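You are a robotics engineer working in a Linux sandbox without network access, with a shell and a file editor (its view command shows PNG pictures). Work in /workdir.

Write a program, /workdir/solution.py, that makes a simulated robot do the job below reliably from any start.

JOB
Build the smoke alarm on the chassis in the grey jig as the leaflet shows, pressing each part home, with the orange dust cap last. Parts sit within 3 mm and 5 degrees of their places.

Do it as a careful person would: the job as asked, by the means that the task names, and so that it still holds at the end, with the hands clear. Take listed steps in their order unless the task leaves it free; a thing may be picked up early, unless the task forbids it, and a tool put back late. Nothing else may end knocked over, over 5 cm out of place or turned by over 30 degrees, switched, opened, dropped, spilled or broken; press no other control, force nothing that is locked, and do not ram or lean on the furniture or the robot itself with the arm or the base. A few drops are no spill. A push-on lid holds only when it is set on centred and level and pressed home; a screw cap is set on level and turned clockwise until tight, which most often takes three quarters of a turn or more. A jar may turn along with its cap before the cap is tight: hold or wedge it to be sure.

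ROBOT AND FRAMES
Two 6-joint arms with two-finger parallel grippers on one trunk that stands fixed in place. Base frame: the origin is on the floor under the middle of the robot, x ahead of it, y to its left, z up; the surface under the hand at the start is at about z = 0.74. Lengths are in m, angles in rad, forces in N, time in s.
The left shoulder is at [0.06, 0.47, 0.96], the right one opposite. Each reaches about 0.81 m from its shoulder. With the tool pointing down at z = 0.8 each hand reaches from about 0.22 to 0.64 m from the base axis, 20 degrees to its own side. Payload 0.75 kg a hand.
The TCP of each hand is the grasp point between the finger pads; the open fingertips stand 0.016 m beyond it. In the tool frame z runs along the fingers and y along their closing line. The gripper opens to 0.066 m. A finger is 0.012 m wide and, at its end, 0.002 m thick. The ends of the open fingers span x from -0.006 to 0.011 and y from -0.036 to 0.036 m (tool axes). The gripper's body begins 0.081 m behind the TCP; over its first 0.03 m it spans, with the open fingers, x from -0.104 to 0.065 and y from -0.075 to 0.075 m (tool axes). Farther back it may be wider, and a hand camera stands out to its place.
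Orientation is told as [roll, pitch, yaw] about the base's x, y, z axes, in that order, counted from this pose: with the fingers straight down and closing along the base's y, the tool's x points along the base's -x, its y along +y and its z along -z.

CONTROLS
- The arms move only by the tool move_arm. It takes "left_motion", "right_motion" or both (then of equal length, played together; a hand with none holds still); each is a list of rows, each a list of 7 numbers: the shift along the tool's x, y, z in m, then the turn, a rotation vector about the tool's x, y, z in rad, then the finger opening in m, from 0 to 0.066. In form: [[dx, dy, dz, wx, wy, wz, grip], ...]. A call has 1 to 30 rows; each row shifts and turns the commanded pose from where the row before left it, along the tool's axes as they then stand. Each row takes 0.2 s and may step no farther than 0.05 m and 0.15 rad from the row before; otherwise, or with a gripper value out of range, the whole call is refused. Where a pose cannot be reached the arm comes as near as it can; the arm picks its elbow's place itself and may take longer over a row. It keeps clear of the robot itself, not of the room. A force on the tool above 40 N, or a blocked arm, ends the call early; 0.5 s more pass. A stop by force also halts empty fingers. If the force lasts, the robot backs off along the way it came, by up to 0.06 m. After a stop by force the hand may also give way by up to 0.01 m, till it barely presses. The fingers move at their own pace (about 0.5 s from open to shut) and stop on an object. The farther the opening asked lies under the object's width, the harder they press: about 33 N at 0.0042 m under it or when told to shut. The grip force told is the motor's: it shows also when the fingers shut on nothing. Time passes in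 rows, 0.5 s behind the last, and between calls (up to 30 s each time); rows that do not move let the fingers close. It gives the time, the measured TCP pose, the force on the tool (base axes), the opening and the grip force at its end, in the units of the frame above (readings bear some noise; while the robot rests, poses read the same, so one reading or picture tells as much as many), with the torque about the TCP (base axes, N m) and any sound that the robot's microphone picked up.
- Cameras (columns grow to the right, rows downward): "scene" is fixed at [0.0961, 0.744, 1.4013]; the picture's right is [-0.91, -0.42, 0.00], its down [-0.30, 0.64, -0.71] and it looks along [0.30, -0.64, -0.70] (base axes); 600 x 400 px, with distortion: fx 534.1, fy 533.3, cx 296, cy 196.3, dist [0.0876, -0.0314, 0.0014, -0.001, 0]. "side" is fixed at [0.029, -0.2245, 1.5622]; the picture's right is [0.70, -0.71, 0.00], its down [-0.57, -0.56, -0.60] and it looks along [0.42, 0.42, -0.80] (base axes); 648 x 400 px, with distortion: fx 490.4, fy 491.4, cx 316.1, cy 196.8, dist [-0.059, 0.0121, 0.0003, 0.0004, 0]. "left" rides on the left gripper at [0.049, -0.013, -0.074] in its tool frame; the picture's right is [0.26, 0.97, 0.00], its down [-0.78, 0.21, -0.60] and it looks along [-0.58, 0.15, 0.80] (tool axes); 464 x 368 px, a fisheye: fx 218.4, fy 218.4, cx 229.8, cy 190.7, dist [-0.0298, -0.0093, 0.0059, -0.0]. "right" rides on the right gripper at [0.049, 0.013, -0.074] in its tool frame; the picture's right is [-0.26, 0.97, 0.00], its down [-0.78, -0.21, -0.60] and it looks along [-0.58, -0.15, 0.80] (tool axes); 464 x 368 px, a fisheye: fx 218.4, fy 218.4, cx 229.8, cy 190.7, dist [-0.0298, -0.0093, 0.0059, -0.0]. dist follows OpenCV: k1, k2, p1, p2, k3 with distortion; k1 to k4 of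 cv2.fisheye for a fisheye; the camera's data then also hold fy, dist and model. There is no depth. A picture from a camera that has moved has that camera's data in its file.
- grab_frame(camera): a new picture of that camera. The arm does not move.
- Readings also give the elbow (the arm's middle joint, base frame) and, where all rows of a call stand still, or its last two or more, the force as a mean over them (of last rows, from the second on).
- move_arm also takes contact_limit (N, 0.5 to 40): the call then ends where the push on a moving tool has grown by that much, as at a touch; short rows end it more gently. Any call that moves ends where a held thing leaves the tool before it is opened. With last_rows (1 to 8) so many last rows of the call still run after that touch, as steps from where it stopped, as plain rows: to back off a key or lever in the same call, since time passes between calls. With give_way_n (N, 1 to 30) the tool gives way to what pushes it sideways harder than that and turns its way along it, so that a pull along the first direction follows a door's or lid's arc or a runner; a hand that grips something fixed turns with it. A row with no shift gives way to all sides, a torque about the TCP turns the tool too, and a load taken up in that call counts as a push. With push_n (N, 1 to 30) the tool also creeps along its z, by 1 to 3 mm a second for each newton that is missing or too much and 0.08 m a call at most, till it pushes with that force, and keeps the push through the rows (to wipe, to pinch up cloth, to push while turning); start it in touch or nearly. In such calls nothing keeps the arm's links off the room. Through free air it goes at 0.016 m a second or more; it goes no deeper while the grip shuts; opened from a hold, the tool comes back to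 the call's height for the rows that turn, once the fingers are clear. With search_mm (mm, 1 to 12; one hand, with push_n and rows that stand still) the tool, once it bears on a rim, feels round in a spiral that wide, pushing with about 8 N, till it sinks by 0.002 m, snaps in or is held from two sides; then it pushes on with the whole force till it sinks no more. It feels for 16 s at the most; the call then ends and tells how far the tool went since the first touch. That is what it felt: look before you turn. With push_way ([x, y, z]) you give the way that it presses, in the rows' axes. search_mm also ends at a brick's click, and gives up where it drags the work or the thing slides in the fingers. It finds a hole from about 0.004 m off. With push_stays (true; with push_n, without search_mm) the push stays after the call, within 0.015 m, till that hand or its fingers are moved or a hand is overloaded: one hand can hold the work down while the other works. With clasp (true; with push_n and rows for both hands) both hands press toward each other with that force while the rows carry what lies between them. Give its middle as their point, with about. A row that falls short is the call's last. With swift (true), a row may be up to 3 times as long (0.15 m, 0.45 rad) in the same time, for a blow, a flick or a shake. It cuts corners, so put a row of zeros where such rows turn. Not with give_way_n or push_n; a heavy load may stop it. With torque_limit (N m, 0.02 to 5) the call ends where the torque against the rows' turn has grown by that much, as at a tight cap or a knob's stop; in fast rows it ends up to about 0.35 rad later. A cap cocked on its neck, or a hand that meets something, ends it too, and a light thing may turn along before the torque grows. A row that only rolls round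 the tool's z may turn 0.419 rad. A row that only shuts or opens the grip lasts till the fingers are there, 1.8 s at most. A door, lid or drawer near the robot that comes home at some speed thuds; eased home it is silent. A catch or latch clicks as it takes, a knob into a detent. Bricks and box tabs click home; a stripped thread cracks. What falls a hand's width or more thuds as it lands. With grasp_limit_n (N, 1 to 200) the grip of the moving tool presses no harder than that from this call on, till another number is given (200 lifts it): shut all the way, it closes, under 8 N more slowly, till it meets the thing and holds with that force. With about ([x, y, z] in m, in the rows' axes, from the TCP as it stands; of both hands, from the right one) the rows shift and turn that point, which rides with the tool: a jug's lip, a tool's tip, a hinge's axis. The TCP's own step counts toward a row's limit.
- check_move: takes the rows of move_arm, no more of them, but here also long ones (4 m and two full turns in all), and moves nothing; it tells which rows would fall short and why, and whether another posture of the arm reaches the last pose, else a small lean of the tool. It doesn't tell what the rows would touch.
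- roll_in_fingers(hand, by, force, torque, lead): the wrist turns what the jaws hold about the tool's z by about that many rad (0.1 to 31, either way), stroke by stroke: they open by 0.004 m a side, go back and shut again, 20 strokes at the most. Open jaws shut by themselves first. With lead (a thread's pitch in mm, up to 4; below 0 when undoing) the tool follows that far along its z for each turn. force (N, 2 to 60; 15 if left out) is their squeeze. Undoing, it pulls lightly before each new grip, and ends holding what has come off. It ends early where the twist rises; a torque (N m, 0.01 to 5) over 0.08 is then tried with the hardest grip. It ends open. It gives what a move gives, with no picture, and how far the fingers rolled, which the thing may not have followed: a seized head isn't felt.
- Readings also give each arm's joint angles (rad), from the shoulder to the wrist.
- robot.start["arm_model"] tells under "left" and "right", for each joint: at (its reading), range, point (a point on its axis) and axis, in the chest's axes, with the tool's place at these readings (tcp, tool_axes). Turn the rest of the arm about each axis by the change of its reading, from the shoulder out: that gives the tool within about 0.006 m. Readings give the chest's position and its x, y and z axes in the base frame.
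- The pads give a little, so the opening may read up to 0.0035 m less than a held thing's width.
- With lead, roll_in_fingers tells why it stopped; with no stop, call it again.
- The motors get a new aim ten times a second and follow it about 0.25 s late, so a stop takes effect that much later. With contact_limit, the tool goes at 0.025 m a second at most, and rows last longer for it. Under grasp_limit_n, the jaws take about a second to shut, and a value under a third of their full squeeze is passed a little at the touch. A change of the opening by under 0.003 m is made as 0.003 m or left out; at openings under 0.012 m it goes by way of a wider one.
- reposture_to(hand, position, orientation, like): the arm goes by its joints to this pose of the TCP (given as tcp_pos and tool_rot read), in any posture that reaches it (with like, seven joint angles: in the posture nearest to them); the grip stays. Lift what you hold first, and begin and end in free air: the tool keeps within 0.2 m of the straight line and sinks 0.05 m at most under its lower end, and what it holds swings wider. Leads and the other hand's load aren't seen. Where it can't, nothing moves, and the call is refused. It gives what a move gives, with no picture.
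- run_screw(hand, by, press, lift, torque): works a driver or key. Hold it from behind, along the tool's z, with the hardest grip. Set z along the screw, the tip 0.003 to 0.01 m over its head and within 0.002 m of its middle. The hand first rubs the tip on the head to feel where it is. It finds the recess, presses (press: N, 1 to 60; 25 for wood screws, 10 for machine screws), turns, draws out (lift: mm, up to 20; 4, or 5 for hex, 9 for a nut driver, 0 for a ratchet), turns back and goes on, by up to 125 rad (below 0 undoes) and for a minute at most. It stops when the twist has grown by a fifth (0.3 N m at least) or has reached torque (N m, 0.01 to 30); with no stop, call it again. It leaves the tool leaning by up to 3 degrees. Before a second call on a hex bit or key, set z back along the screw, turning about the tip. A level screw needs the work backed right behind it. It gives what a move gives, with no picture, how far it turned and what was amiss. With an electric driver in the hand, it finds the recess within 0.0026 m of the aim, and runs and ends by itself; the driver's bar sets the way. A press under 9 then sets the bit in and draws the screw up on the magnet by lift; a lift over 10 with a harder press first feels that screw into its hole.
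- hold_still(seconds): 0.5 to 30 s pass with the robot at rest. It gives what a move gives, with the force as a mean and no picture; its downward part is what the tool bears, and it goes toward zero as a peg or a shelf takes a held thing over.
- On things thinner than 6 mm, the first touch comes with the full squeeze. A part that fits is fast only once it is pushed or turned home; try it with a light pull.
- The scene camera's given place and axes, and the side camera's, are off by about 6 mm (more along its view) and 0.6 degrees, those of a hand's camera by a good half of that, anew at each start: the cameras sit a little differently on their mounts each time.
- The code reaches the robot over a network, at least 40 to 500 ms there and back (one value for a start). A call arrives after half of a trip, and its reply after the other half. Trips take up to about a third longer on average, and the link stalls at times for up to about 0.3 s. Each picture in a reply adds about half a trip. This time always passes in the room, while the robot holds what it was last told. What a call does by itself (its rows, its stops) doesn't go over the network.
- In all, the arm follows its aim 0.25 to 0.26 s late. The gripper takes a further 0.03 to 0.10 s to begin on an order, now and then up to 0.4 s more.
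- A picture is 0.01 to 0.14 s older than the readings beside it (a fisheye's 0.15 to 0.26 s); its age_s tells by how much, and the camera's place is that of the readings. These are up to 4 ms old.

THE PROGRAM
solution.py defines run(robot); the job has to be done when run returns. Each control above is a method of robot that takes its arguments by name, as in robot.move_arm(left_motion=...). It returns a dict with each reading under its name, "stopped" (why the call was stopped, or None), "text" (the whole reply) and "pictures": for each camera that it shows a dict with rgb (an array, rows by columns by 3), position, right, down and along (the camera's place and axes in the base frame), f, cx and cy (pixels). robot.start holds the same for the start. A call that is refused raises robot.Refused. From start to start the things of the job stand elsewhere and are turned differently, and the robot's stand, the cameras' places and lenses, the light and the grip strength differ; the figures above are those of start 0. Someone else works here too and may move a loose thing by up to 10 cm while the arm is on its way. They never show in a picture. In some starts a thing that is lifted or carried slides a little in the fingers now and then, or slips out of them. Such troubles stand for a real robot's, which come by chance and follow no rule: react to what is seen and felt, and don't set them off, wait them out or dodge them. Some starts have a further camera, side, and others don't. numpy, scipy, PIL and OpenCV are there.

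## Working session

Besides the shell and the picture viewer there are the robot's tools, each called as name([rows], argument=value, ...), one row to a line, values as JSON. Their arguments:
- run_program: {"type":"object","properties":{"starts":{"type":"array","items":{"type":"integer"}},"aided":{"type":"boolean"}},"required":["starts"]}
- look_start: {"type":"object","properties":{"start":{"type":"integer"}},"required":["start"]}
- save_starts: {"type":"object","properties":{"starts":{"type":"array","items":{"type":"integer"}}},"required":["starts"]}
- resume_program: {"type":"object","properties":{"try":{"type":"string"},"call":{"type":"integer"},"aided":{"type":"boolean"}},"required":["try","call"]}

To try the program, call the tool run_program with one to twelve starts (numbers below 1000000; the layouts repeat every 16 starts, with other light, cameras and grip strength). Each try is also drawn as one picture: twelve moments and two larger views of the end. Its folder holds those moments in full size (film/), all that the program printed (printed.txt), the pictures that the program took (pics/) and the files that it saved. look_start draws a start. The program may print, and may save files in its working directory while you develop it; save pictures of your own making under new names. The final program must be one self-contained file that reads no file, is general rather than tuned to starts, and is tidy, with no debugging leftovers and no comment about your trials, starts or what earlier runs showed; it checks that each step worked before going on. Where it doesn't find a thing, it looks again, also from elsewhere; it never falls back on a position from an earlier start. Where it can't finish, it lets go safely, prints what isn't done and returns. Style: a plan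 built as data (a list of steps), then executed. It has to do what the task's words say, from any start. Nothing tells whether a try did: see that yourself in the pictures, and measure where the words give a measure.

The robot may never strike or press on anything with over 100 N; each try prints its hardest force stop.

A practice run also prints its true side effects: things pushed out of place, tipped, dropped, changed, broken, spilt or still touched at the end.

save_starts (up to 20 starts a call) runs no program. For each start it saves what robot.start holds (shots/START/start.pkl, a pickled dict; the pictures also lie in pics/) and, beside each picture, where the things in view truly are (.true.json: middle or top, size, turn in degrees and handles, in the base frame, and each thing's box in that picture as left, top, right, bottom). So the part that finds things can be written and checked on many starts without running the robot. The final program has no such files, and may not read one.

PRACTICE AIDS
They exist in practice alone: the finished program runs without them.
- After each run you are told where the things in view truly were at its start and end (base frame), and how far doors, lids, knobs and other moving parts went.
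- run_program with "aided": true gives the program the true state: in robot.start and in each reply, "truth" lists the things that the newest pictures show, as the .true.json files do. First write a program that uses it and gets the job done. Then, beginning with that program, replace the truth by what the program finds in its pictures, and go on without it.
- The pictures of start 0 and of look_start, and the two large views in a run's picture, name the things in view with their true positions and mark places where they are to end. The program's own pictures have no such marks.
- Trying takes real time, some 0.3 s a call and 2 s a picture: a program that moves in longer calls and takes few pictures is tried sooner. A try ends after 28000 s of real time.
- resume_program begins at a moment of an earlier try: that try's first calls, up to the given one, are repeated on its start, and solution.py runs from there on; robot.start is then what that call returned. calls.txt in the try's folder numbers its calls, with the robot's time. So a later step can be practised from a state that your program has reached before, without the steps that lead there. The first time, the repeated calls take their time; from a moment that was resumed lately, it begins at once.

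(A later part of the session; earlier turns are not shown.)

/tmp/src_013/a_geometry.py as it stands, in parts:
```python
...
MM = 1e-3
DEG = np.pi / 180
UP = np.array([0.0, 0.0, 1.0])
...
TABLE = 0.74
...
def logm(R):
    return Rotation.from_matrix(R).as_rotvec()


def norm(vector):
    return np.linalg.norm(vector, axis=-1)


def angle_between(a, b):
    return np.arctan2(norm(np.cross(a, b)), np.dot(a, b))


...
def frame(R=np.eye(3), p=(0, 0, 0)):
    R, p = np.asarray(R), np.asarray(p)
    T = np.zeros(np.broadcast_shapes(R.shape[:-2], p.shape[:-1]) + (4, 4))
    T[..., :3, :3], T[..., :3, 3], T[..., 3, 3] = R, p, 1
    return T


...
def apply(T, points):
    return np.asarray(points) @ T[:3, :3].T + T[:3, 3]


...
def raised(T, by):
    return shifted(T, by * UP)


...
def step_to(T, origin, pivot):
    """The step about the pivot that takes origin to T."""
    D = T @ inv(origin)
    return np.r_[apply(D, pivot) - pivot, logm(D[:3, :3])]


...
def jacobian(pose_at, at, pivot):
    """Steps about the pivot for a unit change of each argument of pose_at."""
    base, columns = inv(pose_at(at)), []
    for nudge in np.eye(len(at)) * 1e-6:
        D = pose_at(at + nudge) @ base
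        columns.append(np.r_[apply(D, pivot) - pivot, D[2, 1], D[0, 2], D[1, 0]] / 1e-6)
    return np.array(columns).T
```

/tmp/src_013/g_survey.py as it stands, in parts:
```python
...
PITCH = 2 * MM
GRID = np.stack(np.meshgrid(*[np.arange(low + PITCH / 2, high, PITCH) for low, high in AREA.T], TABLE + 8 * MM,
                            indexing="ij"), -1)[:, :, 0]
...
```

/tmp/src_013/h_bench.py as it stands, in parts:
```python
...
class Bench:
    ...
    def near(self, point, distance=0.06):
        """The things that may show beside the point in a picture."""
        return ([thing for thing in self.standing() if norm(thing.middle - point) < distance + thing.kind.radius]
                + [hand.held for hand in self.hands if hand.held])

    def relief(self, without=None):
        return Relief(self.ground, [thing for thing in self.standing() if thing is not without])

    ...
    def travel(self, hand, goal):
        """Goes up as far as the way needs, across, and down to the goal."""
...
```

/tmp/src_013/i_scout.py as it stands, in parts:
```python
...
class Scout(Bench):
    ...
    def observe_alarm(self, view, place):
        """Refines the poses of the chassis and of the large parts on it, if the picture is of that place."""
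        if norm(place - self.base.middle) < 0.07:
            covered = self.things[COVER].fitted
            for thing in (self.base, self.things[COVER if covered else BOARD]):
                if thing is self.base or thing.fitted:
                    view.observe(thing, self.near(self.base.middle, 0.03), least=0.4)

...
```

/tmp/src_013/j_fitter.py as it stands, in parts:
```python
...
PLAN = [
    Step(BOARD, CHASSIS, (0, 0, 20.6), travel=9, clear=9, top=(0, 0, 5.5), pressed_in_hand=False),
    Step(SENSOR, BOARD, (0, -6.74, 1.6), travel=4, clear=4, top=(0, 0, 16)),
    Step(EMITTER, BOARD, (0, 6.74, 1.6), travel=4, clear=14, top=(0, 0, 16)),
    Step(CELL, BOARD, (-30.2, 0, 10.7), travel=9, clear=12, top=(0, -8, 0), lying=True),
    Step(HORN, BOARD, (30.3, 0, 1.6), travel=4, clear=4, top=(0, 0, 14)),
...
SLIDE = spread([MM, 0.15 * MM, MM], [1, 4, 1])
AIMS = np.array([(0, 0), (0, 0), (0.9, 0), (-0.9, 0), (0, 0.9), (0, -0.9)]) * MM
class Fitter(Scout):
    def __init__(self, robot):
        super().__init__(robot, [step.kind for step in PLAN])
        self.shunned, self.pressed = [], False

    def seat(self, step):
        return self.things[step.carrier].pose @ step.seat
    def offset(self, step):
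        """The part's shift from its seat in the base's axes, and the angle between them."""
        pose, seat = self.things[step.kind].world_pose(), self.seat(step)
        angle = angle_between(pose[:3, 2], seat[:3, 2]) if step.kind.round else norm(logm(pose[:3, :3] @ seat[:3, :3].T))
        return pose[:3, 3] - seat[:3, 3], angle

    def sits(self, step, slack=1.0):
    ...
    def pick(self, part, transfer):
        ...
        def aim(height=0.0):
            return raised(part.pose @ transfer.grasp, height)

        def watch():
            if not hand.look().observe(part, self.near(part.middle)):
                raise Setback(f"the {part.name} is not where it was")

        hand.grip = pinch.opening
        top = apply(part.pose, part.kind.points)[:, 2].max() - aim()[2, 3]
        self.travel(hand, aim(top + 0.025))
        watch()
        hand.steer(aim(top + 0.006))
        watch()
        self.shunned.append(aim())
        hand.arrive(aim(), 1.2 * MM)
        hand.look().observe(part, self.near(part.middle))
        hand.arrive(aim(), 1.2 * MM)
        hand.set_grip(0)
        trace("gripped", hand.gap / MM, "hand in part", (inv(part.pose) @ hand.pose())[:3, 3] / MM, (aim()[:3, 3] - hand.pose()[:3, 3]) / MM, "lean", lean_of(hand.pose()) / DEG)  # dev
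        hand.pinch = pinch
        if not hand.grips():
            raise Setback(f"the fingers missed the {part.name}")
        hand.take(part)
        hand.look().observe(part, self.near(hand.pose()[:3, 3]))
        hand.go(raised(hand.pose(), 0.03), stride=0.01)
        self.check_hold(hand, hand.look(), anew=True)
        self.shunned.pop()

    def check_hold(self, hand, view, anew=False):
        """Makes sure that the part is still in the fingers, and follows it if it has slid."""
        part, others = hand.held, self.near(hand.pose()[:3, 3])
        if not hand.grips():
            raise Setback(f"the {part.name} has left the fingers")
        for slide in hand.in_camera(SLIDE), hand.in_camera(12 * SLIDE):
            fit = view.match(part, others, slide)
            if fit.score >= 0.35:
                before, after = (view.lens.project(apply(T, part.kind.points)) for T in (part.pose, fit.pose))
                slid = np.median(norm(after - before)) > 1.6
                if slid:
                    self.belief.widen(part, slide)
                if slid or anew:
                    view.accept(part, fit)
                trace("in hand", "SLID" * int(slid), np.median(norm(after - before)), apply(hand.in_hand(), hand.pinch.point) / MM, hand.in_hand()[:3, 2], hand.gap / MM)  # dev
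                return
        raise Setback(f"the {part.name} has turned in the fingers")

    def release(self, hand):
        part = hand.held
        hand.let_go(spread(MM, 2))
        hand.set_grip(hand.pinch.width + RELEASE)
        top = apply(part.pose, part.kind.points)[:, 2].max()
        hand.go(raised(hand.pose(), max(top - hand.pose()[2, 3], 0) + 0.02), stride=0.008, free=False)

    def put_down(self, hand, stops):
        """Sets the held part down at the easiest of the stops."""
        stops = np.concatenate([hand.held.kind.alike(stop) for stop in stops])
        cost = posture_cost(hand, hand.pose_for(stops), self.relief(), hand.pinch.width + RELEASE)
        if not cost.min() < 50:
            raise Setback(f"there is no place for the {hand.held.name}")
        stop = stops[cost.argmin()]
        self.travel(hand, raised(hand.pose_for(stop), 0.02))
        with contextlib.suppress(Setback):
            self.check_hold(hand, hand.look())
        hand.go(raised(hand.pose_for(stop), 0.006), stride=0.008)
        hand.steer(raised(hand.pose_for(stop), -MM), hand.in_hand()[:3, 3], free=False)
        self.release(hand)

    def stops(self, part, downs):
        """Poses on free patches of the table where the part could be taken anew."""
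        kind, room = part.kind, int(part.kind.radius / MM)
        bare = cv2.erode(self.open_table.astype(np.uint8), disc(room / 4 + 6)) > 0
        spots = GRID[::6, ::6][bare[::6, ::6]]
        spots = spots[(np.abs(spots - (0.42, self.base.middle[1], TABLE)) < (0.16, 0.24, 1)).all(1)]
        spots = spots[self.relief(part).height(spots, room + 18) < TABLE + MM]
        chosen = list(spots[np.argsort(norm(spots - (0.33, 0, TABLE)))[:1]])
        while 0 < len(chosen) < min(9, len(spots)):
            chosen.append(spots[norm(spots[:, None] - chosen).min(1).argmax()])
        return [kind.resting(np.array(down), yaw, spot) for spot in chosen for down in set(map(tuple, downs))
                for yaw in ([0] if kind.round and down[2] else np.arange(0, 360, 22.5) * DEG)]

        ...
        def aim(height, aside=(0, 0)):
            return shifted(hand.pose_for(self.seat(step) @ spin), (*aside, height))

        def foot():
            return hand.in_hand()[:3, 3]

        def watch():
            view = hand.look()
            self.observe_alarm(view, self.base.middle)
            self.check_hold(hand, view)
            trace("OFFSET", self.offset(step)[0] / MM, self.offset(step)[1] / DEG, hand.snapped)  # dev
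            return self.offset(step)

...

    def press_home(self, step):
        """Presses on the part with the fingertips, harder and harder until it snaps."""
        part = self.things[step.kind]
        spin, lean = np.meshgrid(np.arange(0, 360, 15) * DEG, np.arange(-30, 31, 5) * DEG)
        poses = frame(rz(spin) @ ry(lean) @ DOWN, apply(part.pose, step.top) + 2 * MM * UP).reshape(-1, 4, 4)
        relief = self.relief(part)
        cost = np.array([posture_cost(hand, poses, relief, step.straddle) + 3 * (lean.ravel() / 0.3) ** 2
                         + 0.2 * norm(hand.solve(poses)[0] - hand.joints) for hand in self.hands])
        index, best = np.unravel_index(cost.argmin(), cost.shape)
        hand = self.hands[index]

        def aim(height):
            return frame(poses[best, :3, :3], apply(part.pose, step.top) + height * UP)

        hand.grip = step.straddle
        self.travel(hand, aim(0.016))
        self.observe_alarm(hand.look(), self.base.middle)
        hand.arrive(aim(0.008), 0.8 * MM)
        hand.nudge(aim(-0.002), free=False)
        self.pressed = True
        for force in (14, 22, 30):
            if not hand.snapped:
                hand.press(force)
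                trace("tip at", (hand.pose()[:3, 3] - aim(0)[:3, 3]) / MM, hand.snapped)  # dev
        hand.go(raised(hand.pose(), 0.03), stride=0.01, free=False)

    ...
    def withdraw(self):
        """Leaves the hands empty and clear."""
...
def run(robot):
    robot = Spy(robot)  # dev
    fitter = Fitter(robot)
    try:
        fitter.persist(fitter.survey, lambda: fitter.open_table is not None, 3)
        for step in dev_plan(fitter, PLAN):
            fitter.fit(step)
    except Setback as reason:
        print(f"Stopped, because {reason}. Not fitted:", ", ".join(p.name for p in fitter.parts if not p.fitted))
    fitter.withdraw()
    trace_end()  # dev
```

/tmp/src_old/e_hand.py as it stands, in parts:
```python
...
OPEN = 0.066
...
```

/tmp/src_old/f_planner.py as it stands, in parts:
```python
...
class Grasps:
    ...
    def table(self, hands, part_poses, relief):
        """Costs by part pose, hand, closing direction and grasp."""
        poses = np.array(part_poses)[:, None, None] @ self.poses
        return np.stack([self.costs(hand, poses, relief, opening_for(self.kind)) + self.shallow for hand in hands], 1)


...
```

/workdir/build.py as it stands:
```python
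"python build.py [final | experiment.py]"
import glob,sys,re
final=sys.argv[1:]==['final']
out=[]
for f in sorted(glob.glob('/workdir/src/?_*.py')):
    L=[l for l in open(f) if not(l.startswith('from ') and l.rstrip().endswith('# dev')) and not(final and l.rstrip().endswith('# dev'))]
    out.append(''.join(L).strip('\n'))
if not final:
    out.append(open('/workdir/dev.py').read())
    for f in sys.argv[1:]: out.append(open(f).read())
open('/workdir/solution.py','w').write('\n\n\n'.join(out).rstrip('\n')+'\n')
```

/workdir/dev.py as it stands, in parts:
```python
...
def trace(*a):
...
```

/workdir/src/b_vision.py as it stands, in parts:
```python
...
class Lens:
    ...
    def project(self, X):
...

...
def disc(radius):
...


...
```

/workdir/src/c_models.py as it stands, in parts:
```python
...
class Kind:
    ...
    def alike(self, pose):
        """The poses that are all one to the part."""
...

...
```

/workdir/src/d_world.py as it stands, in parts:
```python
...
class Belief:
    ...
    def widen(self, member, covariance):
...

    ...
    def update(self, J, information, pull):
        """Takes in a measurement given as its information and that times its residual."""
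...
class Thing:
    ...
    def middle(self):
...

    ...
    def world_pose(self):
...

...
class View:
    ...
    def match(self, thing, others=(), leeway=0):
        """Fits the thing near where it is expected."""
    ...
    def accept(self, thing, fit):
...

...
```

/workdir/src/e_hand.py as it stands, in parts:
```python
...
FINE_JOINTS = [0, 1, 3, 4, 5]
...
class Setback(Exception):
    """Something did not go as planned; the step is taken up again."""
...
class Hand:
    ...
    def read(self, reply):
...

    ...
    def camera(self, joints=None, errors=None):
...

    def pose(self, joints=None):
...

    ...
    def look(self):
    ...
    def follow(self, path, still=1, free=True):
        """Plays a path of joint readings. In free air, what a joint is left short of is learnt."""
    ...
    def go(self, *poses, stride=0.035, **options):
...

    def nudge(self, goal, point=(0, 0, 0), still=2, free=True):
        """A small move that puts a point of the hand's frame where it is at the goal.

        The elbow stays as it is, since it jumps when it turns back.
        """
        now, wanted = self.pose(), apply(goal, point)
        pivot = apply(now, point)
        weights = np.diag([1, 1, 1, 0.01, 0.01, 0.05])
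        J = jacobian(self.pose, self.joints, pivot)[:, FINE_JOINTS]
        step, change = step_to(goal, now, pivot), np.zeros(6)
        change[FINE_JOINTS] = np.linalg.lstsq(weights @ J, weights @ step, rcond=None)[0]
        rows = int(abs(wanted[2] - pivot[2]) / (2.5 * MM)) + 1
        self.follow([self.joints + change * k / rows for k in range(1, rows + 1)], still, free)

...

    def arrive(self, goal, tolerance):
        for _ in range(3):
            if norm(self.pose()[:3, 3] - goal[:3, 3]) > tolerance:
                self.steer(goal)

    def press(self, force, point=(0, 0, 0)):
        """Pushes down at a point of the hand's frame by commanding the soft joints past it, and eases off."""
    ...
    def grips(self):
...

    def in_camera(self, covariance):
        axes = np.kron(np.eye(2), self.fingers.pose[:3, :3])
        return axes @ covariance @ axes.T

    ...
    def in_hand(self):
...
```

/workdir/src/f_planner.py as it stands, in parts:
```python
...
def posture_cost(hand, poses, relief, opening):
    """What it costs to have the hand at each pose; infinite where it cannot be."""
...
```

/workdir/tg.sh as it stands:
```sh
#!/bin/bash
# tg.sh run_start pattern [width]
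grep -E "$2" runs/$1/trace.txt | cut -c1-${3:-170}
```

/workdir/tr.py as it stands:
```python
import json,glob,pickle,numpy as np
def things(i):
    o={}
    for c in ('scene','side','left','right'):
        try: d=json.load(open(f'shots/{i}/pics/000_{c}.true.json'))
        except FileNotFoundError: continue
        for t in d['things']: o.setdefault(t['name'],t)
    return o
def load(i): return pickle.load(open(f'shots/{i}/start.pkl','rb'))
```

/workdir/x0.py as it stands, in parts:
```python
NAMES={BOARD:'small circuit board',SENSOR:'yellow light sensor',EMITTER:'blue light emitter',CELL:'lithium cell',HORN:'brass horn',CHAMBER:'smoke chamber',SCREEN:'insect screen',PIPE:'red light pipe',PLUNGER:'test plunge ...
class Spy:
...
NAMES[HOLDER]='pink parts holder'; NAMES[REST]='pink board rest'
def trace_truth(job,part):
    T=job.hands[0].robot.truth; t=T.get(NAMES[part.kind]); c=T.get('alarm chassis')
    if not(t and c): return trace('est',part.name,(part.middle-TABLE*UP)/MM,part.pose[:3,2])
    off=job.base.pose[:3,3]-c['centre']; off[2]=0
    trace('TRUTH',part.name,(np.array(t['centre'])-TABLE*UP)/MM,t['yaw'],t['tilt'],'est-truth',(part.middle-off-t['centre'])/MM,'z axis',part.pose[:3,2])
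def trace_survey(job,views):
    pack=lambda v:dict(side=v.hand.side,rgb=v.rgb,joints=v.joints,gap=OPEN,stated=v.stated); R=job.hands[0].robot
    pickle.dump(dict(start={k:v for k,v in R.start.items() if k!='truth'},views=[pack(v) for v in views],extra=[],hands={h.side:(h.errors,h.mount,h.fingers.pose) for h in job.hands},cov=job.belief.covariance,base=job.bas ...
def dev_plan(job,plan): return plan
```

```bash
cd /workdir && python - <<'E'
f='src/e_hand.py'
s=open(f).read(); a=s.index("    def nudge("); b=s.index("    def arrive(")
s=s[:a]+'''    def solve_nearby(self, goal, point):
        """Joint readings that put a point of the hand's frame where it is at the goal, at the price of some tilt.

        The elbow stays as it is, since it jumps when it turns back.
        """
        q, weights = self.joints.copy(), np.diag([1, 1, 1, 0.01, 0.01, 0.05])
        for _ in range(2):
            pivot = apply(self.pose(q), point)
            J = jacobian(self.pose, q, pivot)[:, FINE_JOINTS]
            q[FINE_JOINTS] += np.linalg.lstsq(weights @ J, weights @ step_to(goal, self.pose(q), pivot), rcond=None)[0]
        return q

    def nudge(self, goal, point=(0, 0, 0), free=True):
        rows = int(norm(apply(goal, point) - apply(self.pose(), point)) / (2.5 * MM)) + 1
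        self.follow(np.linspace(self.joints, self.solve_nearby(goal, point), rows + 1)[1:], 2, free)

    def steer(self, goal, point=(0, 0, 0), free=True):
        """Nudges the hand to the goal if that tilts it little, and else moves the whole arm."""
        if norm(goal[:3, 3] - self.pose()[:3, 3]) < 0.025:
            if angle_between(self.pose(self.solve_nearby(goal, point))[:3, 2], goal[:3, 2]) < 1.4 * DEG:
                return self.nudge(goal, point, free)
        self.go(goal, stride=0.006, still=2, free=free)

'''+s[b:]
open(f,'w').write(s)

f='src/j_fitter.py'
s=open(f).read()
def sub(a,b):
    global s
    assert s.count(a)==1,a; s=s.replace(a,b)
sub('''        pose, seat = self.things[step.kind].world_pose(), self.seat(step)
        angle = angle_between(pose[:3, 2], seat[:3, 2]) if step.kind.round else norm(logm(pose[:3, :3] @ seat[:3, :3].T))
        return pose[:3, 3] - seat[:3, 3], angle
''','''        pose, seat = self.things[step.kind].world_pose(), self.seat(step)
        angle = norm(logm(step.kind.alike(pose)[:, :3, :3] @ seat[:3, :3].T)).min()
        return pose[:3, 3] - seat[:3, 3], angle_between(pose[:3, 2], seat[:3, 2]) if step.kind.round else angle
''')
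sub('''        self.check_hold(hand, hand.look(), anew=True)
''','''        self.gauge(hand, SLIDE)
''')
a=s.index("    def check_hold("); b=s.index("    def release(")
s=s[:a]+'''    def gauge(self, hand, leeway):
        """Measures how the part lies in the fingers."""
        part, view = hand.held, hand.look()
        hand.check_grip()
        for slide in hand.in_camera(leeway), hand.in_camera(12 * SLIDE):
            fit = view.match(part, self.near(hand.pose()[:3, 3]), slide)
            if fit.edges >= 0.6 and fit.colour > 0.3:
                self.belief.widen(part, slide)
                view.accept(part, fit)
                trace("in hand", apply(hand.in_hand(), hand.pinch.point) / MM, hand.in_hand()[:3, 2], hand.gap / MM); trace_truth(self, part)  # dev
                return
        raise Setback(f"the {part.name} has turned in the fingers")

    def has_slid(self, hand, view):
        """Whether the picture suggests that the part has moved in the fingers."""
        part = hand.held
        hand.check_grip()
        fit = view.match(part, self.near(hand.pose()[:3, 3]), hand.in_camera(SLIDE))
        before, after = (view.lens.project(apply(T, part.kind.points)) for T in (part.pose, fit.pose))
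        trace("SLID?", np.median(norm(after - before)), fit.edges)  # dev
        return np.median(norm(after - before)) > 2.5 or fit.edges < 0.4

    def gauge_again(self, hand):
        """Measures the part in the fingers over a plain patch of the table."""
        spots = self.free_spots(0.03)
        poses = frame(hand.pose()[:3, :3], spots + 0.045 * UP)
        sight = hand.pose()[:3, 3] - hand.camera()[:3, 3]
        poses[:, :2, 3] += sight[:2] / sight[2] * 0.053
        cost = posture_cost(hand, poses, self.relief(), OPEN) + 10 * norm(spots - hand.pose()[:3, 3])
        if np.isfinite(cost).any():
            self.travel(hand, poses[cost.argmin()])
        self.gauge(hand, 4 * SLIDE)

'''+s[b:]
sub('''            self.check_hold(hand, hand.look())
''','''            if self.has_slid(hand, hand.look()):
                self.gauge(hand, 4 * SLIDE)
''')
sub('''    def stops(self, part, downs):
        """Poses on free patches of the table where the part could be taken anew."""
        kind, room = part.kind, int(part.kind.radius / MM)
        bare = cv2.erode(self.open_table.astype(np.uint8), disc(room / 4 + 6)) > 0
        spots = GRID[::6, ::6][bare[::6, ::6]]
        spots = spots[(np.abs(spots - (0.42, self.base.middle[1], TABLE)) < (0.16, 0.24, 1)).all(1)]
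        spots = spots[self.relief(part).height(spots, room + 18) < TABLE + MM]
''','''    def free_spots(self, radius, without=None):
        """Places on the table near the chassis with nothing within the radius."""
        bare = cv2.erode(self.open_table.astype(np.uint8), disc(radius / PITCH / 2 + 2)) > 0
        spots = GRID[::6, ::6][bare[::6, ::6]]
        spots = spots[(np.abs(spots - (0.42, self.base.middle[1], TABLE)) < (0.16, 0.24, 1)).all(1)]
        return spots[self.relief(without).height(spots, int(radius / MM)) < TABLE + MM]

    def stops(self, part, downs):
        """Poses on free patches of the table where the part could be taken anew."""
        kind, spots = part.kind, self.free_spots(part.kind.radius + 0.018, part)
''')
a=s.index("        def watch():\n            view = hand.look()"); b=s.index("    def press_home(")
s=s[:a]+'''        def watch():
            self.observe_alarm(view := hand.look(), self.base.middle)
            hand.check_grip()
            trace("OFFSET", self.offset(step)[0] / MM, self.offset(step)[1] / DEG, hand.snapped); trace_truth(self, hand.held)  # dev
            return view

        aside = AIMS[self.misses % len(AIMS)]
        self.travel(hand, aim(step.clear + 0.02))
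        if self.has_slid(hand, watch()):
            self.gauge_again(hand)
            self.travel(hand, aim(step.clear + 0.02))
            watch()
        hand.steer(aim(step.clear + 0.009), foot())
        watch()
        height = step.travel + 5 * MM
        for _ in range(7):
            hand.steer(aim(height, aside), foot())
            self.has_slid(hand, watch())  # dev
            shift, angle = self.offset(step)
            if norm(shift[:2] - aside) < 0.5 * MM and shift[2] < step.travel + 4.5 * MM and angle < 2 * DEG:
                break
            height = np.clip(shift[2] - 0.8 * MM, step.travel + 1.5 * MM, step.travel + 4 * MM)
        trace("DESCEND", aside / MM)  # dev
        hand.nudge(aim(step.travel - 4 * MM, aside), foot(), free=False)
        watch()
        if self.offset(step)[0][2] < max(step.travel - 1.5 * MM, 5.5 * MM):
            hand.nudge(raised(hand.pose(), -self.offset(step)[0][2] - 2 * MM), foot(), free=False)
            watch()  # dev
            for force in (10, 22) if step.pressed_in_hand else (4,):
                if not hand.snapped:
                    hand.press(force, foot())
            self.has_slid(hand, watch())  # dev
            if hand.snapped or self.offset(step)[0][2] < max(3 * MM, step.travel - 3 * MM):
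                self.pressed = False
                return self.release(hand)
        self.misses += 1
        hand.go(raised(hand.pose(), step.clear + 0.015 - self.offset(step)[0][2]), stride=0.006, free=False)
        self.gauge_again(hand)

'''+s[b:]
sub('''        self.shunned, self.pressed = [], False

    def seat''','''        self.shunned, self.pressed, self.misses = [], False, 0

    def seat''')
sub('''        self.shunned, self.pressed = [], False
        for hand''','''        self.shunned, self.pressed, self.misses = [], False, 0
        for hand''')
open(f,'w').write(s)
f='src/e_hand.py'
s=open(f).read()
sub('''    def in_camera(''','''    def check_grip(self):
        if not self.grips():
            raise Setback(f"the {self.held.name} has left the fingers")

    def in_camera(''')
open(f,'w').write(s)
s=open('x0.py').read()
a=s.index('def trace_truth'); b=s.index('def trace_survey')
s=s[:a]+'''def trace_truth(job,part):
    T=job.hands[0].robot.truth; t=T.get(NAMES[part.kind]); c=T.get('alarm chassis'); P=part.world_pose(); mid=apply(P,part.kind.middle)
    if not(t and c): return trace('est',part.name,(mid-TABLE*UP)/MM,P[:3,2])
    off=job.base.pose[:3,3]-c['centre']; off[2]=0
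    trace('  truth' if part.holder else 'TRUTH',part.name,(np.array(t['centre'])-TABLE*UP)/MM,t['yaw'],t['tilt'],'est-truth',((mid-off-t['centre'])/MM).round(1),'z axis',P[:3,2])
'''+s[b:]
open('x0.py','w').write(s)
E
python build.py x0.py && python -c "import solution"
```

```text
(no output)
```

```bash
cd /workdir && python - <<'E'
import tr
C=[]
for i in range(16):
    T=tr.things(i); T=T if isinstance(T,dict) else {t['name']:t for t in T}
    C.append(tuple(T['alarm cover']['centre'][:2]))
s=open('x0.py').read()
s=s.replace("def dev_plan(job,plan): return plan",f'''COVERS={C}
SUB={{}}
def dev_plan(job,plan):
    t=job.hands[0].robot.truth.get('alarm cover')
    if not t: return plan
    lay=int(norm(np.array(COVERS)-t['centre'][:2]).argmin())
    return [plan[i] for i in SUB.get(lay,range(len(plan)))]
def dev_fit(job,step):
    try: job.fit(step)
    except Setback as e:
        if not SUB: raise
        print('FAILED',step.kind.name,e); job.withdraw()
''')
open('x0.py','w').write(s)
s=open('src/j_fitter.py').read()
s=s.replace("""        for step in dev_plan(fitter, PLAN):
            fitter.fit(step)
""","""        for step in dev_plan(fitter, PLAN): dev_fit(fitter, step)  # dev
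        if False:  # dev
            for step in PLAN:
                fitter.fit(step)
""")
open('src/j_fitter.py','w').write(s)
E
cat > x5.py <<'E'
SUB.update({1:[0,3,4,5,6],3:[0,4,5,6,3],4:[7,8,9,10],13:[9,10],11:[0,2,1],15:[8,7,9,10]})
E
python build.py x0.py x5.py && python -c "import solution"
```

```text
(no output)
```

run_program(starts=[17,19,20,29,27,31], aided=true)

```text
start 17: the program ran to its end; ended at 622 s after 353 calls; force stops 0; side effects: none; picture: runs/016_start17/film.png
truly, at the start (base frame, m): insect screen middle [0.451, -0.083, 0.755], turned -74.0 degrees; test plunger middle [0.358, 0.116, 0.756], turned 150.0 degrees; red light pipe middle [0.363, -0.104, 0.761], turned 93.0 degrees; small circuit board middle [0.349, -0.043, 0.762], turned -154.0 degrees; blue light emitter middle [0.274, -0.004, 0.746], turned -14.0 degrees; yellow light sensor middle [0.414, -0.142, 0.744], turned -172.0 degrees; lithium cell middle [0.572, -0.053, 0.748], turned 172.0 degrees; brass horn middle [0.353, 0.148, 0.747], turned -163.0 degrees; smoke chamber middle [0.473, -0.013, 0.759], turned -103.0 degrees; alarm cover middle [0.501, 0.235, 0.764], turned -118.0 degrees; orange dust cap middle [0.349, 0.227, 0.75], turned 94.0 degrees; pink parts holder middle [0.392, -0.072, 0.747], turned -87.0 degrees; pink board rest middle [0.275, 0.22, 0.747], turned -90.0 degrees; alarm chassis middle [0.47, 0.09, 0.758], turned -90.0 degrees; standby battery middle [0.525, -0.42, 0.771], turned -88.0 degrees; main circuit board middle [0.415, -0.465, 0.769], turned -90.0 degrees
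truly, at the end (base frame, m): insect screen middle [0.469, 0.091, 0.774], turned 144.0 degrees; test plunger middle [0.358, 0.116, 0.756], turned 150.0 degrees; red light pipe middle [0.363, -0.104, 0.761], turned 93.0 degrees; small circuit board middle [0.469, 0.091, 0.767], turned -90.0 degrees; blue light emitter middle [0.274, -0.004, 0.746], turned -14.0 degrees; yellow light sensor middle [0.414, -0.142, 0.744], turned -172.0 degrees; lithium cell middle [0.469, 0.121, 0.771], turned -89.0 degrees; brass horn middle [0.47, 0.06, 0.769], turned -163.0 degrees; smoke chamber middle [0.469, 0.091, 0.775], turned -109.0 degrees; alarm cover middle [0.501, 0.235, 0.764], turned -118.0 degrees; orange dust cap middle [0.349, 0.227, 0.75], turned 94.0 degrees; main circuit board middle [0.415, -0.465, 0.769], turned -90.0 degrees; red tape gun middle [0.423, 0.462, 0.769], turned 5.0 degrees; dark board rest middle [0.415, -0.465, 0.747], turned -90.0 degrees; standby battery middle [0.525, -0.42, 0.771], turned -88.0 degrees; pink board rest middle [0.275, 0.22, 0.747], turned -90.0 degrees
truly, parts that move: brown shipping carton right bottom flap turns from 90 (shut) to 0 (open) degrees: -0 at the start, -0 to -0 on the way, -0 at the end

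start 19: the program ran to its end; ended at 936 s after 517 calls; force stops 0; side effects: none; picture: runs/016_start19/film.png
truly, at the start (base frame, m): insect screen middle [0.377, -0.003, 0.755], turned 108.0 degrees; test plunger middle [0.616, -0.084, 0.756], turned 58.0 degrees; red light pipe middle [0.41, -0.046, 0.761], turned 90.0 degrees; small circuit board middle [0.596, 0.382, 0.747], turned -22.0 degrees; blue light emitter middle [0.3, -0.07, 0.744], turned -42.0 degrees; yellow light sensor middle [0.5, 0.001, 0.75], turned 12.0 degrees; lithium cell middle [0.374, -0.092, 0.751], turned 136.0 degrees; brass horn middle [0.635, 0.151, 0.747], turned -180.0 degrees; smoke chamber middle [0.445, -0.041, 0.759], turned 83.0 degrees; alarm cover middle [0.464, 0.299, 0.764], turned 81.0 degrees; orange dust cap middle [0.326, 0.162, 0.75], turned -92.0 degrees; pink parts holder middle [0.44, -0.015, 0.747], turned -90.0 degrees; pink board rest middle [0.325, 0.27, 0.747], turned -90.0 degrees; alarm chassis middle [0.52, 0.14, 0.758], turned -90.0 degrees; main circuit board middle [0.465, -0.415, 0.769], turned -90.0 degrees; standby battery middle [0.575, -0.37, 0.771], turned -88.0 degrees
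truly, at the end (base frame, m): insect screen middle [0.519, 0.141, 0.774], turned 107.0 degrees; test plunger middle [0.616, -0.084, 0.756], turned 58.0 degrees; red light pipe middle [0.41, -0.046, 0.761], turned 90.0 degrees; small circuit board middle [0.52, 0.141, 0.767], turned -88.0 degrees; blue light emitter middle [0.3, -0.07, 0.744], turned -42.0 degrees; yellow light sensor middle [0.5, 0.001, 0.75], turned 12.0 degrees; lithium cell middle [0.438, 0.107, 0.748], turned 134.0 degrees; brass horn middle [0.674, 0.111, 0.748], turned -132.0 degrees; smoke chamber middle [0.52, 0.14, 0.775], turned 79.0 degrees; alarm cover middle [0.464, 0.299, 0.764], turned 81.0 degrees; orange dust cap middle [0.326, 0.162, 0.75], turned -92.0 degrees; main circuit board middle [0.465, -0.415, 0.769], turned -90.0 degrees; pink board rest middle [0.325, 0.27, 0.747], turned -90.0 degrees; dark board rest middle [0.465, -0.415, 0.747], turned -90.0 degrees; red tape gun middle [0.474, 0.512, 0.769], turned 5.0 degrees; standby battery middle [0.575, -0.37, 0.771], turned -88.0 degrees
truly, parts that move: brown shipping carton right bottom flap turns from 90 (shut) to 0 (open) degrees: -0 at the start, -0 to -0 on the way, -0 at the end
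FAILED cell the cell cannot go in as it is held

start 20: the program ran to its end; ended at 889 s after 509 calls; force stops 0; side effects: ab chassis tipped; ab chassis was pushed out of place; picture: runs/016_start20/film.png
truly, at the start (base frame, m): insect screen middle [0.611, -0.17, 0.749], turned -157.0 degrees; test plunger middle [0.395, 0.201, 0.756], turned -142.0 degrees; red light pipe middle [0.41, -0.246, 0.761], turned 90.0 degrees; small circuit board middle [0.343, 0.007, 0.755], turned -76.0 degrees; blue light emitter middle [0.309, -0.1, 0.744], turned 30.0 degrees; yellow light sensor middle [0.409, -0.127, 0.744], turned 142.0 degrees; lithium cell middle [0.543, -0.232, 0.754], turned -13.0 degrees; brass horn middle [0.553, 0.058, 0.747], turned 96.0 degrees; smoke chamber middle [0.604, 0.15, 0.753], turned 23.0 degrees; alarm cover middle [0.505, 0.164, 0.764], turned -89.0 degrees; orange dust cap middle [0.442, 0.051, 0.75], turned 82.0 degrees; pink parts holder middle [0.44, -0.215, 0.747], turned -90.0 degrees; pink board rest middle [0.329, 0.068, 0.747], turned -86.0 degrees; alarm chassis middle [0.52, -0.06, 0.758], turned -90.0 degrees; main circuit board middle [0.465, -0.615, 0.769], turned -90.0 degrees; standby battery middle [0.575, -0.57, 0.771], turned -88.0 degrees
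truly, at the end (base frame, m): insect screen middle [0.611, -0.17, 0.749], turned -157.0 degrees; test plunger middle [0.465, -0.045, 0.761], turned -84.0 degrees; red light pipe middle [0.465, -0.084, 0.767], turned 88.0 degrees; small circuit board middle [0.343, 0.007, 0.755], turned -76.0 degrees; blue light emitter middle [0.309, -0.1, 0.744], turned 30.0 degrees; yellow light sensor middle [0.409, -0.127, 0.744], turned 142.0 degrees; lithium cell middle [0.543, -0.232, 0.754], turned -13.0 degrees; brass horn middle [0.553, 0.058, 0.747], turned 96.0 degrees; smoke chamber middle [0.604, 0.15, 0.753], turned 23.0 degrees; alarm cover middle [0.503, 0.158, 0.764], turned -90.0 degrees; orange dust cap middle [0.442, 0.051, 0.75], turned 82.0 degrees; brown shipping carton right bottom flap middle [0.338, 0.54, 0.745], turned to -0.0 degrees (shut 90.0, open 0.0); red tape gun middle [0.474, 0.312, 0.769], turned 5.0 degrees; brown shipping carton back bottom flap middle [0.334, 0.575, 0.752], turned to 0.0 degrees (shut 90.0, open 0.0); pink parts holder middle [0.44, -0.215, 0.747], turned -90.0 degrees; main circuit board middle [0.465, -0.615, 0.769], turned -90.0 degrees
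truly, parts that move: brown shipping carton right bottom flap turns from 90 (shut) to 0 (open) degrees: -0 at the start, -0 to -0 on the way, -0 at the end; brown shipping carton back bottom flap turns from 90 (shut) to 0 (open) degrees: 0 at the start, 0 to 0 on the way, 0 at the end; brown shipping carton right wall turns from 90 (shut) to 0 (open) degrees: 2 at the start, 2 to 2 on the way, 2 at the end; brown shipping carton back wall turns from 90 (shut) to 0 (open) degrees: 178 at the start, 178 to 178 on the way, 178 at the end; brown shipping carton back top flap turns from 90 (shut) to 0 (open) degrees: 0 at the start, 0 to 0 on the way, 0 at the end; brown shipping carton right top flap turns from 90 (shut) to 0 (open) degrees: -0 at the start, -0 to -0 on the way, -0 at the end
FAILED cover the fingers missed the cover
FAILED dust cap no hand can take the dust cap

start 29: the program ran to its end; ended at 917 s after 431 calls; force stops 0; side effects: none; picture: runs/016_start29/film.png
truly, at the start (base frame, m): insect screen middle [0.411, 0.015, 0.755], turned 156.0 degrees; test plunger middle [0.436, 0.225, 0.756], turned 157.0 degrees; red light pipe middle [0.41, -0.046, 0.761], turned 90.0 degrees; small circuit board middle [0.342, 0.131, 0.747], turned 173.0 degrees; blue light emitter middle [0.419, 0.302, 0.744], turned -99.0 degrees; yellow light sensor middle [0.419, 0.124, 0.744], turned -101.0 degrees; lithium cell middle [0.281, -0.04, 0.748], turned 41.0 degrees; brass horn middle [0.434, -0.104, 0.747], turned 82.0 degrees; smoke chamber middle [0.603, -0.074, 0.753], turned 162.0 degrees; alarm cover middle [0.528, 0.314, 0.764], turned 147.0 degrees; orange dust cap middle [0.364, 0.375, 0.75], turned 103.0 degrees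; pink parts holder middle [0.44, -0.015, 0.747], turned -90.0 degrees; alarm chassis middle [0.52, 0.14, 0.758], turned -90.0 degrees; pink board rest middle [0.325, 0.27, 0.747], turned -90.0 degrees; red tape gun middle [0.473, 0.512, 0.769], turned 5.0 degrees; alarm leaflet middle [0.766, 0.194, 0.873], turned -90.0 degrees
truly, at the end (base frame, m): insect screen middle [0.411, 0.015, 0.755], turned 156.0 degrees; test plunger middle [0.436, 0.225, 0.756], turned 157.0 degrees; red light pipe middle [0.41, -0.046, 0.761], turned 90.0 degrees; small circuit board middle [0.342, 0.131, 0.747], turned 173.0 degrees; blue light emitter middle [0.419, 0.302, 0.744], turned -99.0 degrees; yellow light sensor middle [0.419, 0.124, 0.744], turned -101.0 degrees; lithium cell middle [0.281, -0.04, 0.748], turned 41.0 degrees; brass horn middle [0.434, -0.104, 0.747], turned 82.0 degrees; smoke chamber middle [0.603, -0.074, 0.753], turned 162.0 degrees; alarm cover middle [0.529, 0.314, 0.764], turned 146.0 degrees; orange dust cap middle [0.36, 0.372, 0.75], turned 102.0 degrees; main circuit board middle [0.465, -0.415, 0.769], turned -90.0 degrees; pink board rest middle [0.325, 0.27, 0.747], turned -90.0 degrees; dark board rest middle [0.465, -0.415, 0.747], turned -90.0 degrees; red tape gun middle [0.473, 0.512, 0.769], turned 5.0 degrees; standby battery middle [0.575, -0.37, 0.771], turned -88.0 degrees
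truly, parts that move: brown shipping carton right bottom flap turns from 90 (shut) to 0 (open) degrees: -0 at the start, -0 to -0 on the way, -0 at the end
FAILED cover the cover is not where it was
FAILED dust cap the fingers missed the dust cap

start 27: the program ran to its end; ended at 1156 s after 502 calls; force stops 29, the hardest at 52 N; side effects: none; picture: runs/016_start27/film.png
truly, at the start (base frame, m): insect screen middle [0.497, -0.142, 0.753], turned 157.0 degrees; test plunger middle [0.32, 0.118, 0.756], turned 27.0 degrees; red light pipe middle [0.39, -0.099, 0.761], turned 89.0 degrees; small circuit board middle [0.361, 0.302, 0.747], turned 97.0 degrees; blue light emitter middle [0.337, 0.198, 0.744], turned 124.0 degrees; yellow light sensor middle [0.236, 0.113, 0.744], turned 38.0 degrees; lithium cell middle [0.373, 0.123, 0.748], turned -81.0 degrees; brass horn middle [0.564, 0.157, 0.747], turned -35.0 degrees; smoke chamber middle [0.581, 0.041, 0.753], turned 174.0 degrees; alarm cover middle [0.547, 0.243, 0.764], turned -86.0 degrees; orange dust cap middle [0.306, 0.056, 0.75], turned 18.0 degrees; pink parts holder middle [0.421, -0.068, 0.747], turned -91.0 degrees; pink board rest middle [0.275, 0.22, 0.747], turned -90.0 degrees; red tape gun middle [0.423, 0.462, 0.769], turned 5.0 degrees; alarm chassis middle [0.47, 0.09, 0.758], turned -90.0 degrees; alarm leaflet middle [0.72, 0.103, 0.873], turned -89.0 degrees
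truly, at the end (base frame, m): insect screen middle [0.497, -0.142, 0.753], turned 157.0 degrees; test plunger middle [0.32, 0.118, 0.756], turned 27.0 degrees; red light pipe middle [0.39, -0.099, 0.761], turned 89.0 degrees; small circuit board middle [0.412, 0.283, 0.747], turned 84.0 degrees; blue light emitter middle [0.43, 0.182, 0.744], turned 125.0 degrees; yellow light sensor middle [0.236, 0.113, 0.744], turned 38.0 degrees; lithium cell middle [0.373, 0.123, 0.748], turned -81.0 degrees; brass horn middle [0.564, 0.157, 0.747], turned -35.0 degrees; smoke chamber middle [0.581, 0.041, 0.753], turned 174.0 degrees; alarm cover middle [0.547, 0.243, 0.764], turned -86.0 degrees; orange dust cap middle [0.306, 0.056, 0.75], turned 18.0 degrees; red tape gun middle [0.423, 0.462, 0.769], turned 5.0 degrees; main circuit board middle [0.415, -0.465, 0.769], turned -90.0 degrees; dark board rest middle [0.415, -0.465, 0.747], turned -90.0 degrees; pink board rest middle [0.275, 0.22, 0.747], turned -90.0 degrees; standby battery middle [0.525, -0.42, 0.771], turned -88.0 degrees
truly, parts that move: brown shipping carton right bottom flap turns from 90 (shut) to 0 (open) degrees: -0 at the start, -0 to -0 on the way, -0 at the end
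FAILED circuit board stopped in row 4 (left hand): the force on the tool passed its limit at 40 N (the readings are from after the stop); the commanded pose is now the measured one
FAILED blue emitter stopped in row 6 (left hand): the force on the tool passed its limit at 42 N (the readings are from after the stop); the commanded pose is now the measured one
FAILED yellow sensor a pose was out of reach

start 31: the program ran to its end; ended at 1297 s after 668 calls; force stops 0; side effects: none; picture: runs/016_start31/film.png
truly, at the start (base frame, m): insect screen middle [0.326, 0.034, 0.749], turned -166.0 degrees; test plunger middle [0.357, 0.141, 0.756], turned 50.0 degrees; red light pipe middle [0.406, -0.105, 0.761], turned 89.0 degrees; small circuit board middle [0.374, 0.331, 0.747], turned 87.0 degrees; blue light emitter middle [0.53, -0.057, 0.75], turned -64.0 degrees; yellow light sensor middle [0.547, -0.086, 0.75], turned 93.0 degrees; lithium cell middle [0.566, 0.106, 0.748], turned -3.0 degrees; brass horn middle [0.258, 0.049, 0.747], turned 156.0 degrees; smoke chamber middle [0.558, 0.053, 0.753], turned -173.0 degrees; alarm cover middle [0.503, 0.245, 0.764], turned -52.0 degrees; orange dust cap middle [0.381, 0.216, 0.75], turned -95.0 degrees; pink board rest middle [0.275, 0.22, 0.747], turned -90.0 degrees; pink parts holder middle [0.437, -0.075, 0.747], turned -91.0 degrees; alarm chassis middle [0.47, 0.09, 0.758], turned -90.0 degrees
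truly, at the end (base frame, m): insect screen middle [0.326, 0.034, 0.749], turned -166.0 degrees; test plunger middle [0.436, 0.109, 0.773], turned 56.0 degrees; red light pipe middle [0.278, 0.099, 0.743], turned 127.0 degrees; small circuit board middle [0.374, 0.331, 0.747], turned 87.0 degrees; blue light emitter middle [0.53, -0.057, 0.75], turned -64.0 degrees; yellow light sensor middle [0.546, -0.086, 0.75], turned 93.0 degrees; lithium cell middle [0.566, 0.106, 0.748], turned -3.0 degrees; brass horn middle [0.258, 0.049, 0.747], turned 156.0 degrees; smoke chamber middle [0.558, 0.053, 0.753], turned -173.0 degrees; alarm cover middle [0.501, 0.242, 0.764], turned -53.0 degrees; orange dust cap middle [0.381, 0.214, 0.75], turned -96.0 degrees; main circuit board middle [0.415, -0.465, 0.769], turned -90.0 degrees; red tape gun middle [0.424, 0.462, 0.769], turned 5.0 degrees; dark board rest middle [0.415, -0.465, 0.747], turned -90.0 degrees; standby battery middle [0.525, -0.42, 0.771], turned -88.0 degrees; pink board rest middle [0.275, 0.22, 0.747], turned -90.0 degrees
truly, parts that move: brown shipping carton right bottom flap turns from 90 (shut) to 0 (open) degrees: -0 at the start, -0 to -0 on the way, -0 at the end; brown shipping carton right wall turns from 90 (shut) to 0 (open) degrees: 2 at the start, 2 to 2 on the way, 2 at the end
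FAILED light pipe no hand can take the light pipe
FAILED cover the fingers missed the cover
FAILED dust cap the fingers missed the dust cap
```

```bash
cd /workdir && ./tg.sh 016_start17 'plan|gripped|in hand|fitting cost|OFFSET|DESCEND|press|tip at|TRUTH|DONE|SETBACK|REPLY|RIVAL|search' 130 | sed 's/^\([0-9]*\)|[0-9]*|[0-9]*/\1/' | tail -n +18
```

```text
41 press 4 [-3.7 2.7 4.9]
42 OFFSET [0 0.26 1.86] 0.28 False
44 TRUTH circuit board [469 90 29] -90 0 est-truth [0.6 0.5 1.2] z axis [0.02 -0.02 1]
45 REPLY heard: snap
45 press 14 [-2.6 2.3 15.9]
45 tip at [-0.74 -0.59 -3.46] True
45 DONE circuit board [True False]
45 TRUTH circuit board [470 90 27] -90 0 est-truth [0 0.6 0.7] z axis [0 -0 1]
47 TRUTH cell [572 -53 8] 172 0 est-truth [1 0.5 0] z axis [-0.13 -0.99 -0]
47 plan cell right cost 9.91 1.58 via [269 57 748]
50 gripped 14.7 hand in part [-0.13 -0.04 0.37] [-0.08 0.38 -0.04] lean 19.91
52 in hand [-0.55 0.24 -0.19] [0.97 0 -0.26] 14.7
55 TRUTH cell [275 58 8] -180 10 est-truth [-0.1 -0.8 0] z axis [-0.02 -1 -0]
55 plan cell left cost 0.57 0.52 via False
58 gripped 14.5 hand in part [0.1 0.65 0.8] [0.28 0.8 0.6] lean 1.18
60 in hand [-0.05 -0.34 -0.4] [-1 0.01 0.02] 14.5
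60 fitting cost 0.05 lean 1.16
61 OFFSET [-0.56 -0.62 30.77] 0.33 False
62 OFFSET [0.73 -0.63 21.7] 0.09 False
63 OFFSET [1.22 0.19 14.79] 0.16 False
64 OFFSET [-1.16 2.22 12.53] 0.87 False
65 OFFSET [0.62 -0.27 10.76] 0.34 False
66 OFFSET [-0.53 0.41 10.7] 0.59 False
67 OFFSET [0.15 0.99 10.72] 0.4 False
68 OFFSET [2.07 -1.21 10.16] 0.08 False
69 OFFSET [-1.9 1.65 11.17] 0.97 False
69 DESCEND [0 0]
70 OFFSET [-0.28 0.06 6.47] 0.71 False
71 OFFSET [0.28 -0.66 3.16] 0.45 False
71 REPLY heard: snap
71 press 10 [-1.2 0.9 9]
72 OFFSET [0.11 -0.2 -0.02] 0.46 True
72 DONE cell [True False]
72 TRUTH cell [470 120 31] -90 8 est-truth [-0.2 0.2 0.6] z axis [1 0 -0]
74 TRUTH horn [353 148 7] -163 0 est-truth [-0.6 -0.5 -0] z axis [0 0 1]
74 plan horn left cost 0.18 0.06 via False
77 gripped 14.3 hand in part [-0.51 0.1 5.91] [0.74 -0.34 0.11] lean 7.03
79 in hand [-1.16 -0.07 -2.34] [-0.13 -0 -0.99] 14.3
79 fitting cost 0.12 lean 7.36
80 OFFSET [-3.57 3.58 17.62] 1.04 False
81 OFFSET [-1.08 1.35 12.39] 0.45 False
82 OFFSET [1.22 -2.28 11.72] 0.82 False
83 OFFSET [-1.9 1.11 6.41] 0.37 False
84 OFFSET [0.47 -0.99 5.4] 0.4 False
85 OFFSET [-1.8 1.38 4.87] 0.38 False
86 OFFSET [0.47 -0.43 5.93] 0.33 False
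87 OFFSET [0.01 0.29 5.67] 0.06 False
87 DESCEND [0 0]
88 OFFSET [1.39 -0.43 1.05] 0.4 False
89 OFFSET [1.41 -0.44 -0.44] 0.26 False
89 press 10 [-4.1 3.8 10.6]
89 REPLY heard: snap
89 press 22 [0 -1.2 19.3]
90 OFFSET [1.26 -0.71 -1.57] 0.27 True
90 DONE horn [True False]
90 TRUTH horn [471 59 29] -163 0 est-truth [-1.4 0.7 0.7] z axis [0 -0 1]
92 TRUTH smoke chamber [473 -13 19] -103 0 est-truth [-1 0.1 -0.1] z axis [-0 0 1]
92 plan smoke chamber left cost 1.16 0.65 via False
95 gripped 32.8 hand in part [2.09 -2.03 16.14] [-1.36 1.8 -2.57] lean 15.16
97 in hand [-0.8 -0.19 -2.29] [-0.27 0 -0.96] 32.8
97 fitting cost 0.53 lean 15.19
98 OFFSET [-2.12 -0.28 35.6] 0.3 False
99 OFFSET [0.37 1.4 26.13] 0.08 False
100 OFFSET [2.74 0.54 11.16] 0.53 False
101 OFFSET [0.6 0.7 7.98] 0.19 False
102 OFFSET [-0.13 0.21 7.52] 0.13 False
102 DESCEND [0 0]
103 OFFSET [0.14 0.03 2.77] 0.14 False
104 OFFSET [0.45 -0.35 0.2] 0.13 False
104 press 10 [2.6 -2.7 12.3]
104 REPLY heard: snap
104 press 22 [9 -10.2 18.8]
105 OFFSET [-0.32 0.76 -0.5] 1.58 True
105 DONE smoke chamber [True False]
105 TRUTH smoke chamber [469 91 35] -109 0 est-truth [-0.3 -0 0.4] z axis [0 -0 1]
107 TRUTH insect screen [451 -83 15] -74 0 est-truth [-1.3 0.9 0.5] z axis [-0 0 1]
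107 plan insect screen right cost 8.45 0 via [269 57 749.5]
110 gripped 37.2 hand in part [0.35 -0.29 12.17] [-0.35 0.3 -1.67] lean 0.88
112 in hand [-0.53 0.06 -1.93] [0.02 -0.01 -1] 37.2
115 TRUTH insect screen [275 56 9] -6 0 est-truth [-1.6 1.4 0.5] z axis [0 -0 1]
115 plan insect screen left cost 1.41 0 via False
118 gripped 37.2 hand in part [-0.41 -0.58 10.85] [-0.38 0.6 -0.35] lean 0.38
120 in hand [0.66 -0.18 -2.15] [0 0 -1] 37.2
120 fitting cost 0.01 lean 0.43
121 OFFSET [-1.77 -1.9 43.1] 0.37 False
122 OFFSET [1.96 0.09 35.1] 0.27 False
123 OFFSET [1.66 0.53 30.67] 0.05 False
124 OFFSET [0.7 1.16 28.23] 0.48 False
125 OFFSET [-0.3 0.46 27.08] 0.59 False
126 OFFSET [-0.2 -0 26.63] 0.52 False
126 DESCEND [0 0]
127 OFFSET [-0.64 0.29 23.08] 0.87 False
128 in hand [0.79 -0.19 -2.29] [0 0 -1] 36.3
128 fitting cost 0.36 lean 0.52
129 OFFSET [-0.22 1.7 42.57] 0.59 False
130 OFFSET [3.46 -0.3 35.19] 0.1 False
131 OFFSET [-0.83 1.89 30.65] 1.25 False
132 OFFSET [-0.28 0.99 27.6] 1.21 False
133 OFFSET [0.77 -0.43 27.53] 0.85 False
134 OFFSET [0.77 0.61 26.06] 1.06 False
135 OFFSET [-1.61 0.13 25.93] 1.5 False
136 OFFSET [-0.05 0.64 25.69] 1.33 False
137 OFFSET [0.03 0.78 25.54] 1.39 False
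137 DESCEND [0 0]
138 OFFSET [-0.27 0.75 21.41] 1.72 False
139 OFFSET [-0.18 0.58 1.56] 1.99 False
139 press 10 [5.3 -6.2 11.6]
139 press 22 [6.1 -6.6 24.2]
140 OFFSET [-0.46 1.12 -0.07] 2.08 False
142 TRUTH insect screen [469 91 34] 144 0 est-truth [-0.3 0.8 -0.6] z axis [0.02 -0.02 1]
143 press 14 [-0.8 0.6 15.3]
143 tip at [2.09 -1.37 2.27] False
143 press 22 [5.8 -5.6 19.7]
143 tip at [1.57 -0.7 0.08] False
143 press 30 [3.8 -3.5 31]
143 tip at [2.68 -1.68 1.31] False
143 DONE insect screen [False False]
143 TRUTH insect screen [469 91 34] 144 0 est-truth [-0.2 -0.1 -0.6] z axis [0 -0.01 1]
```

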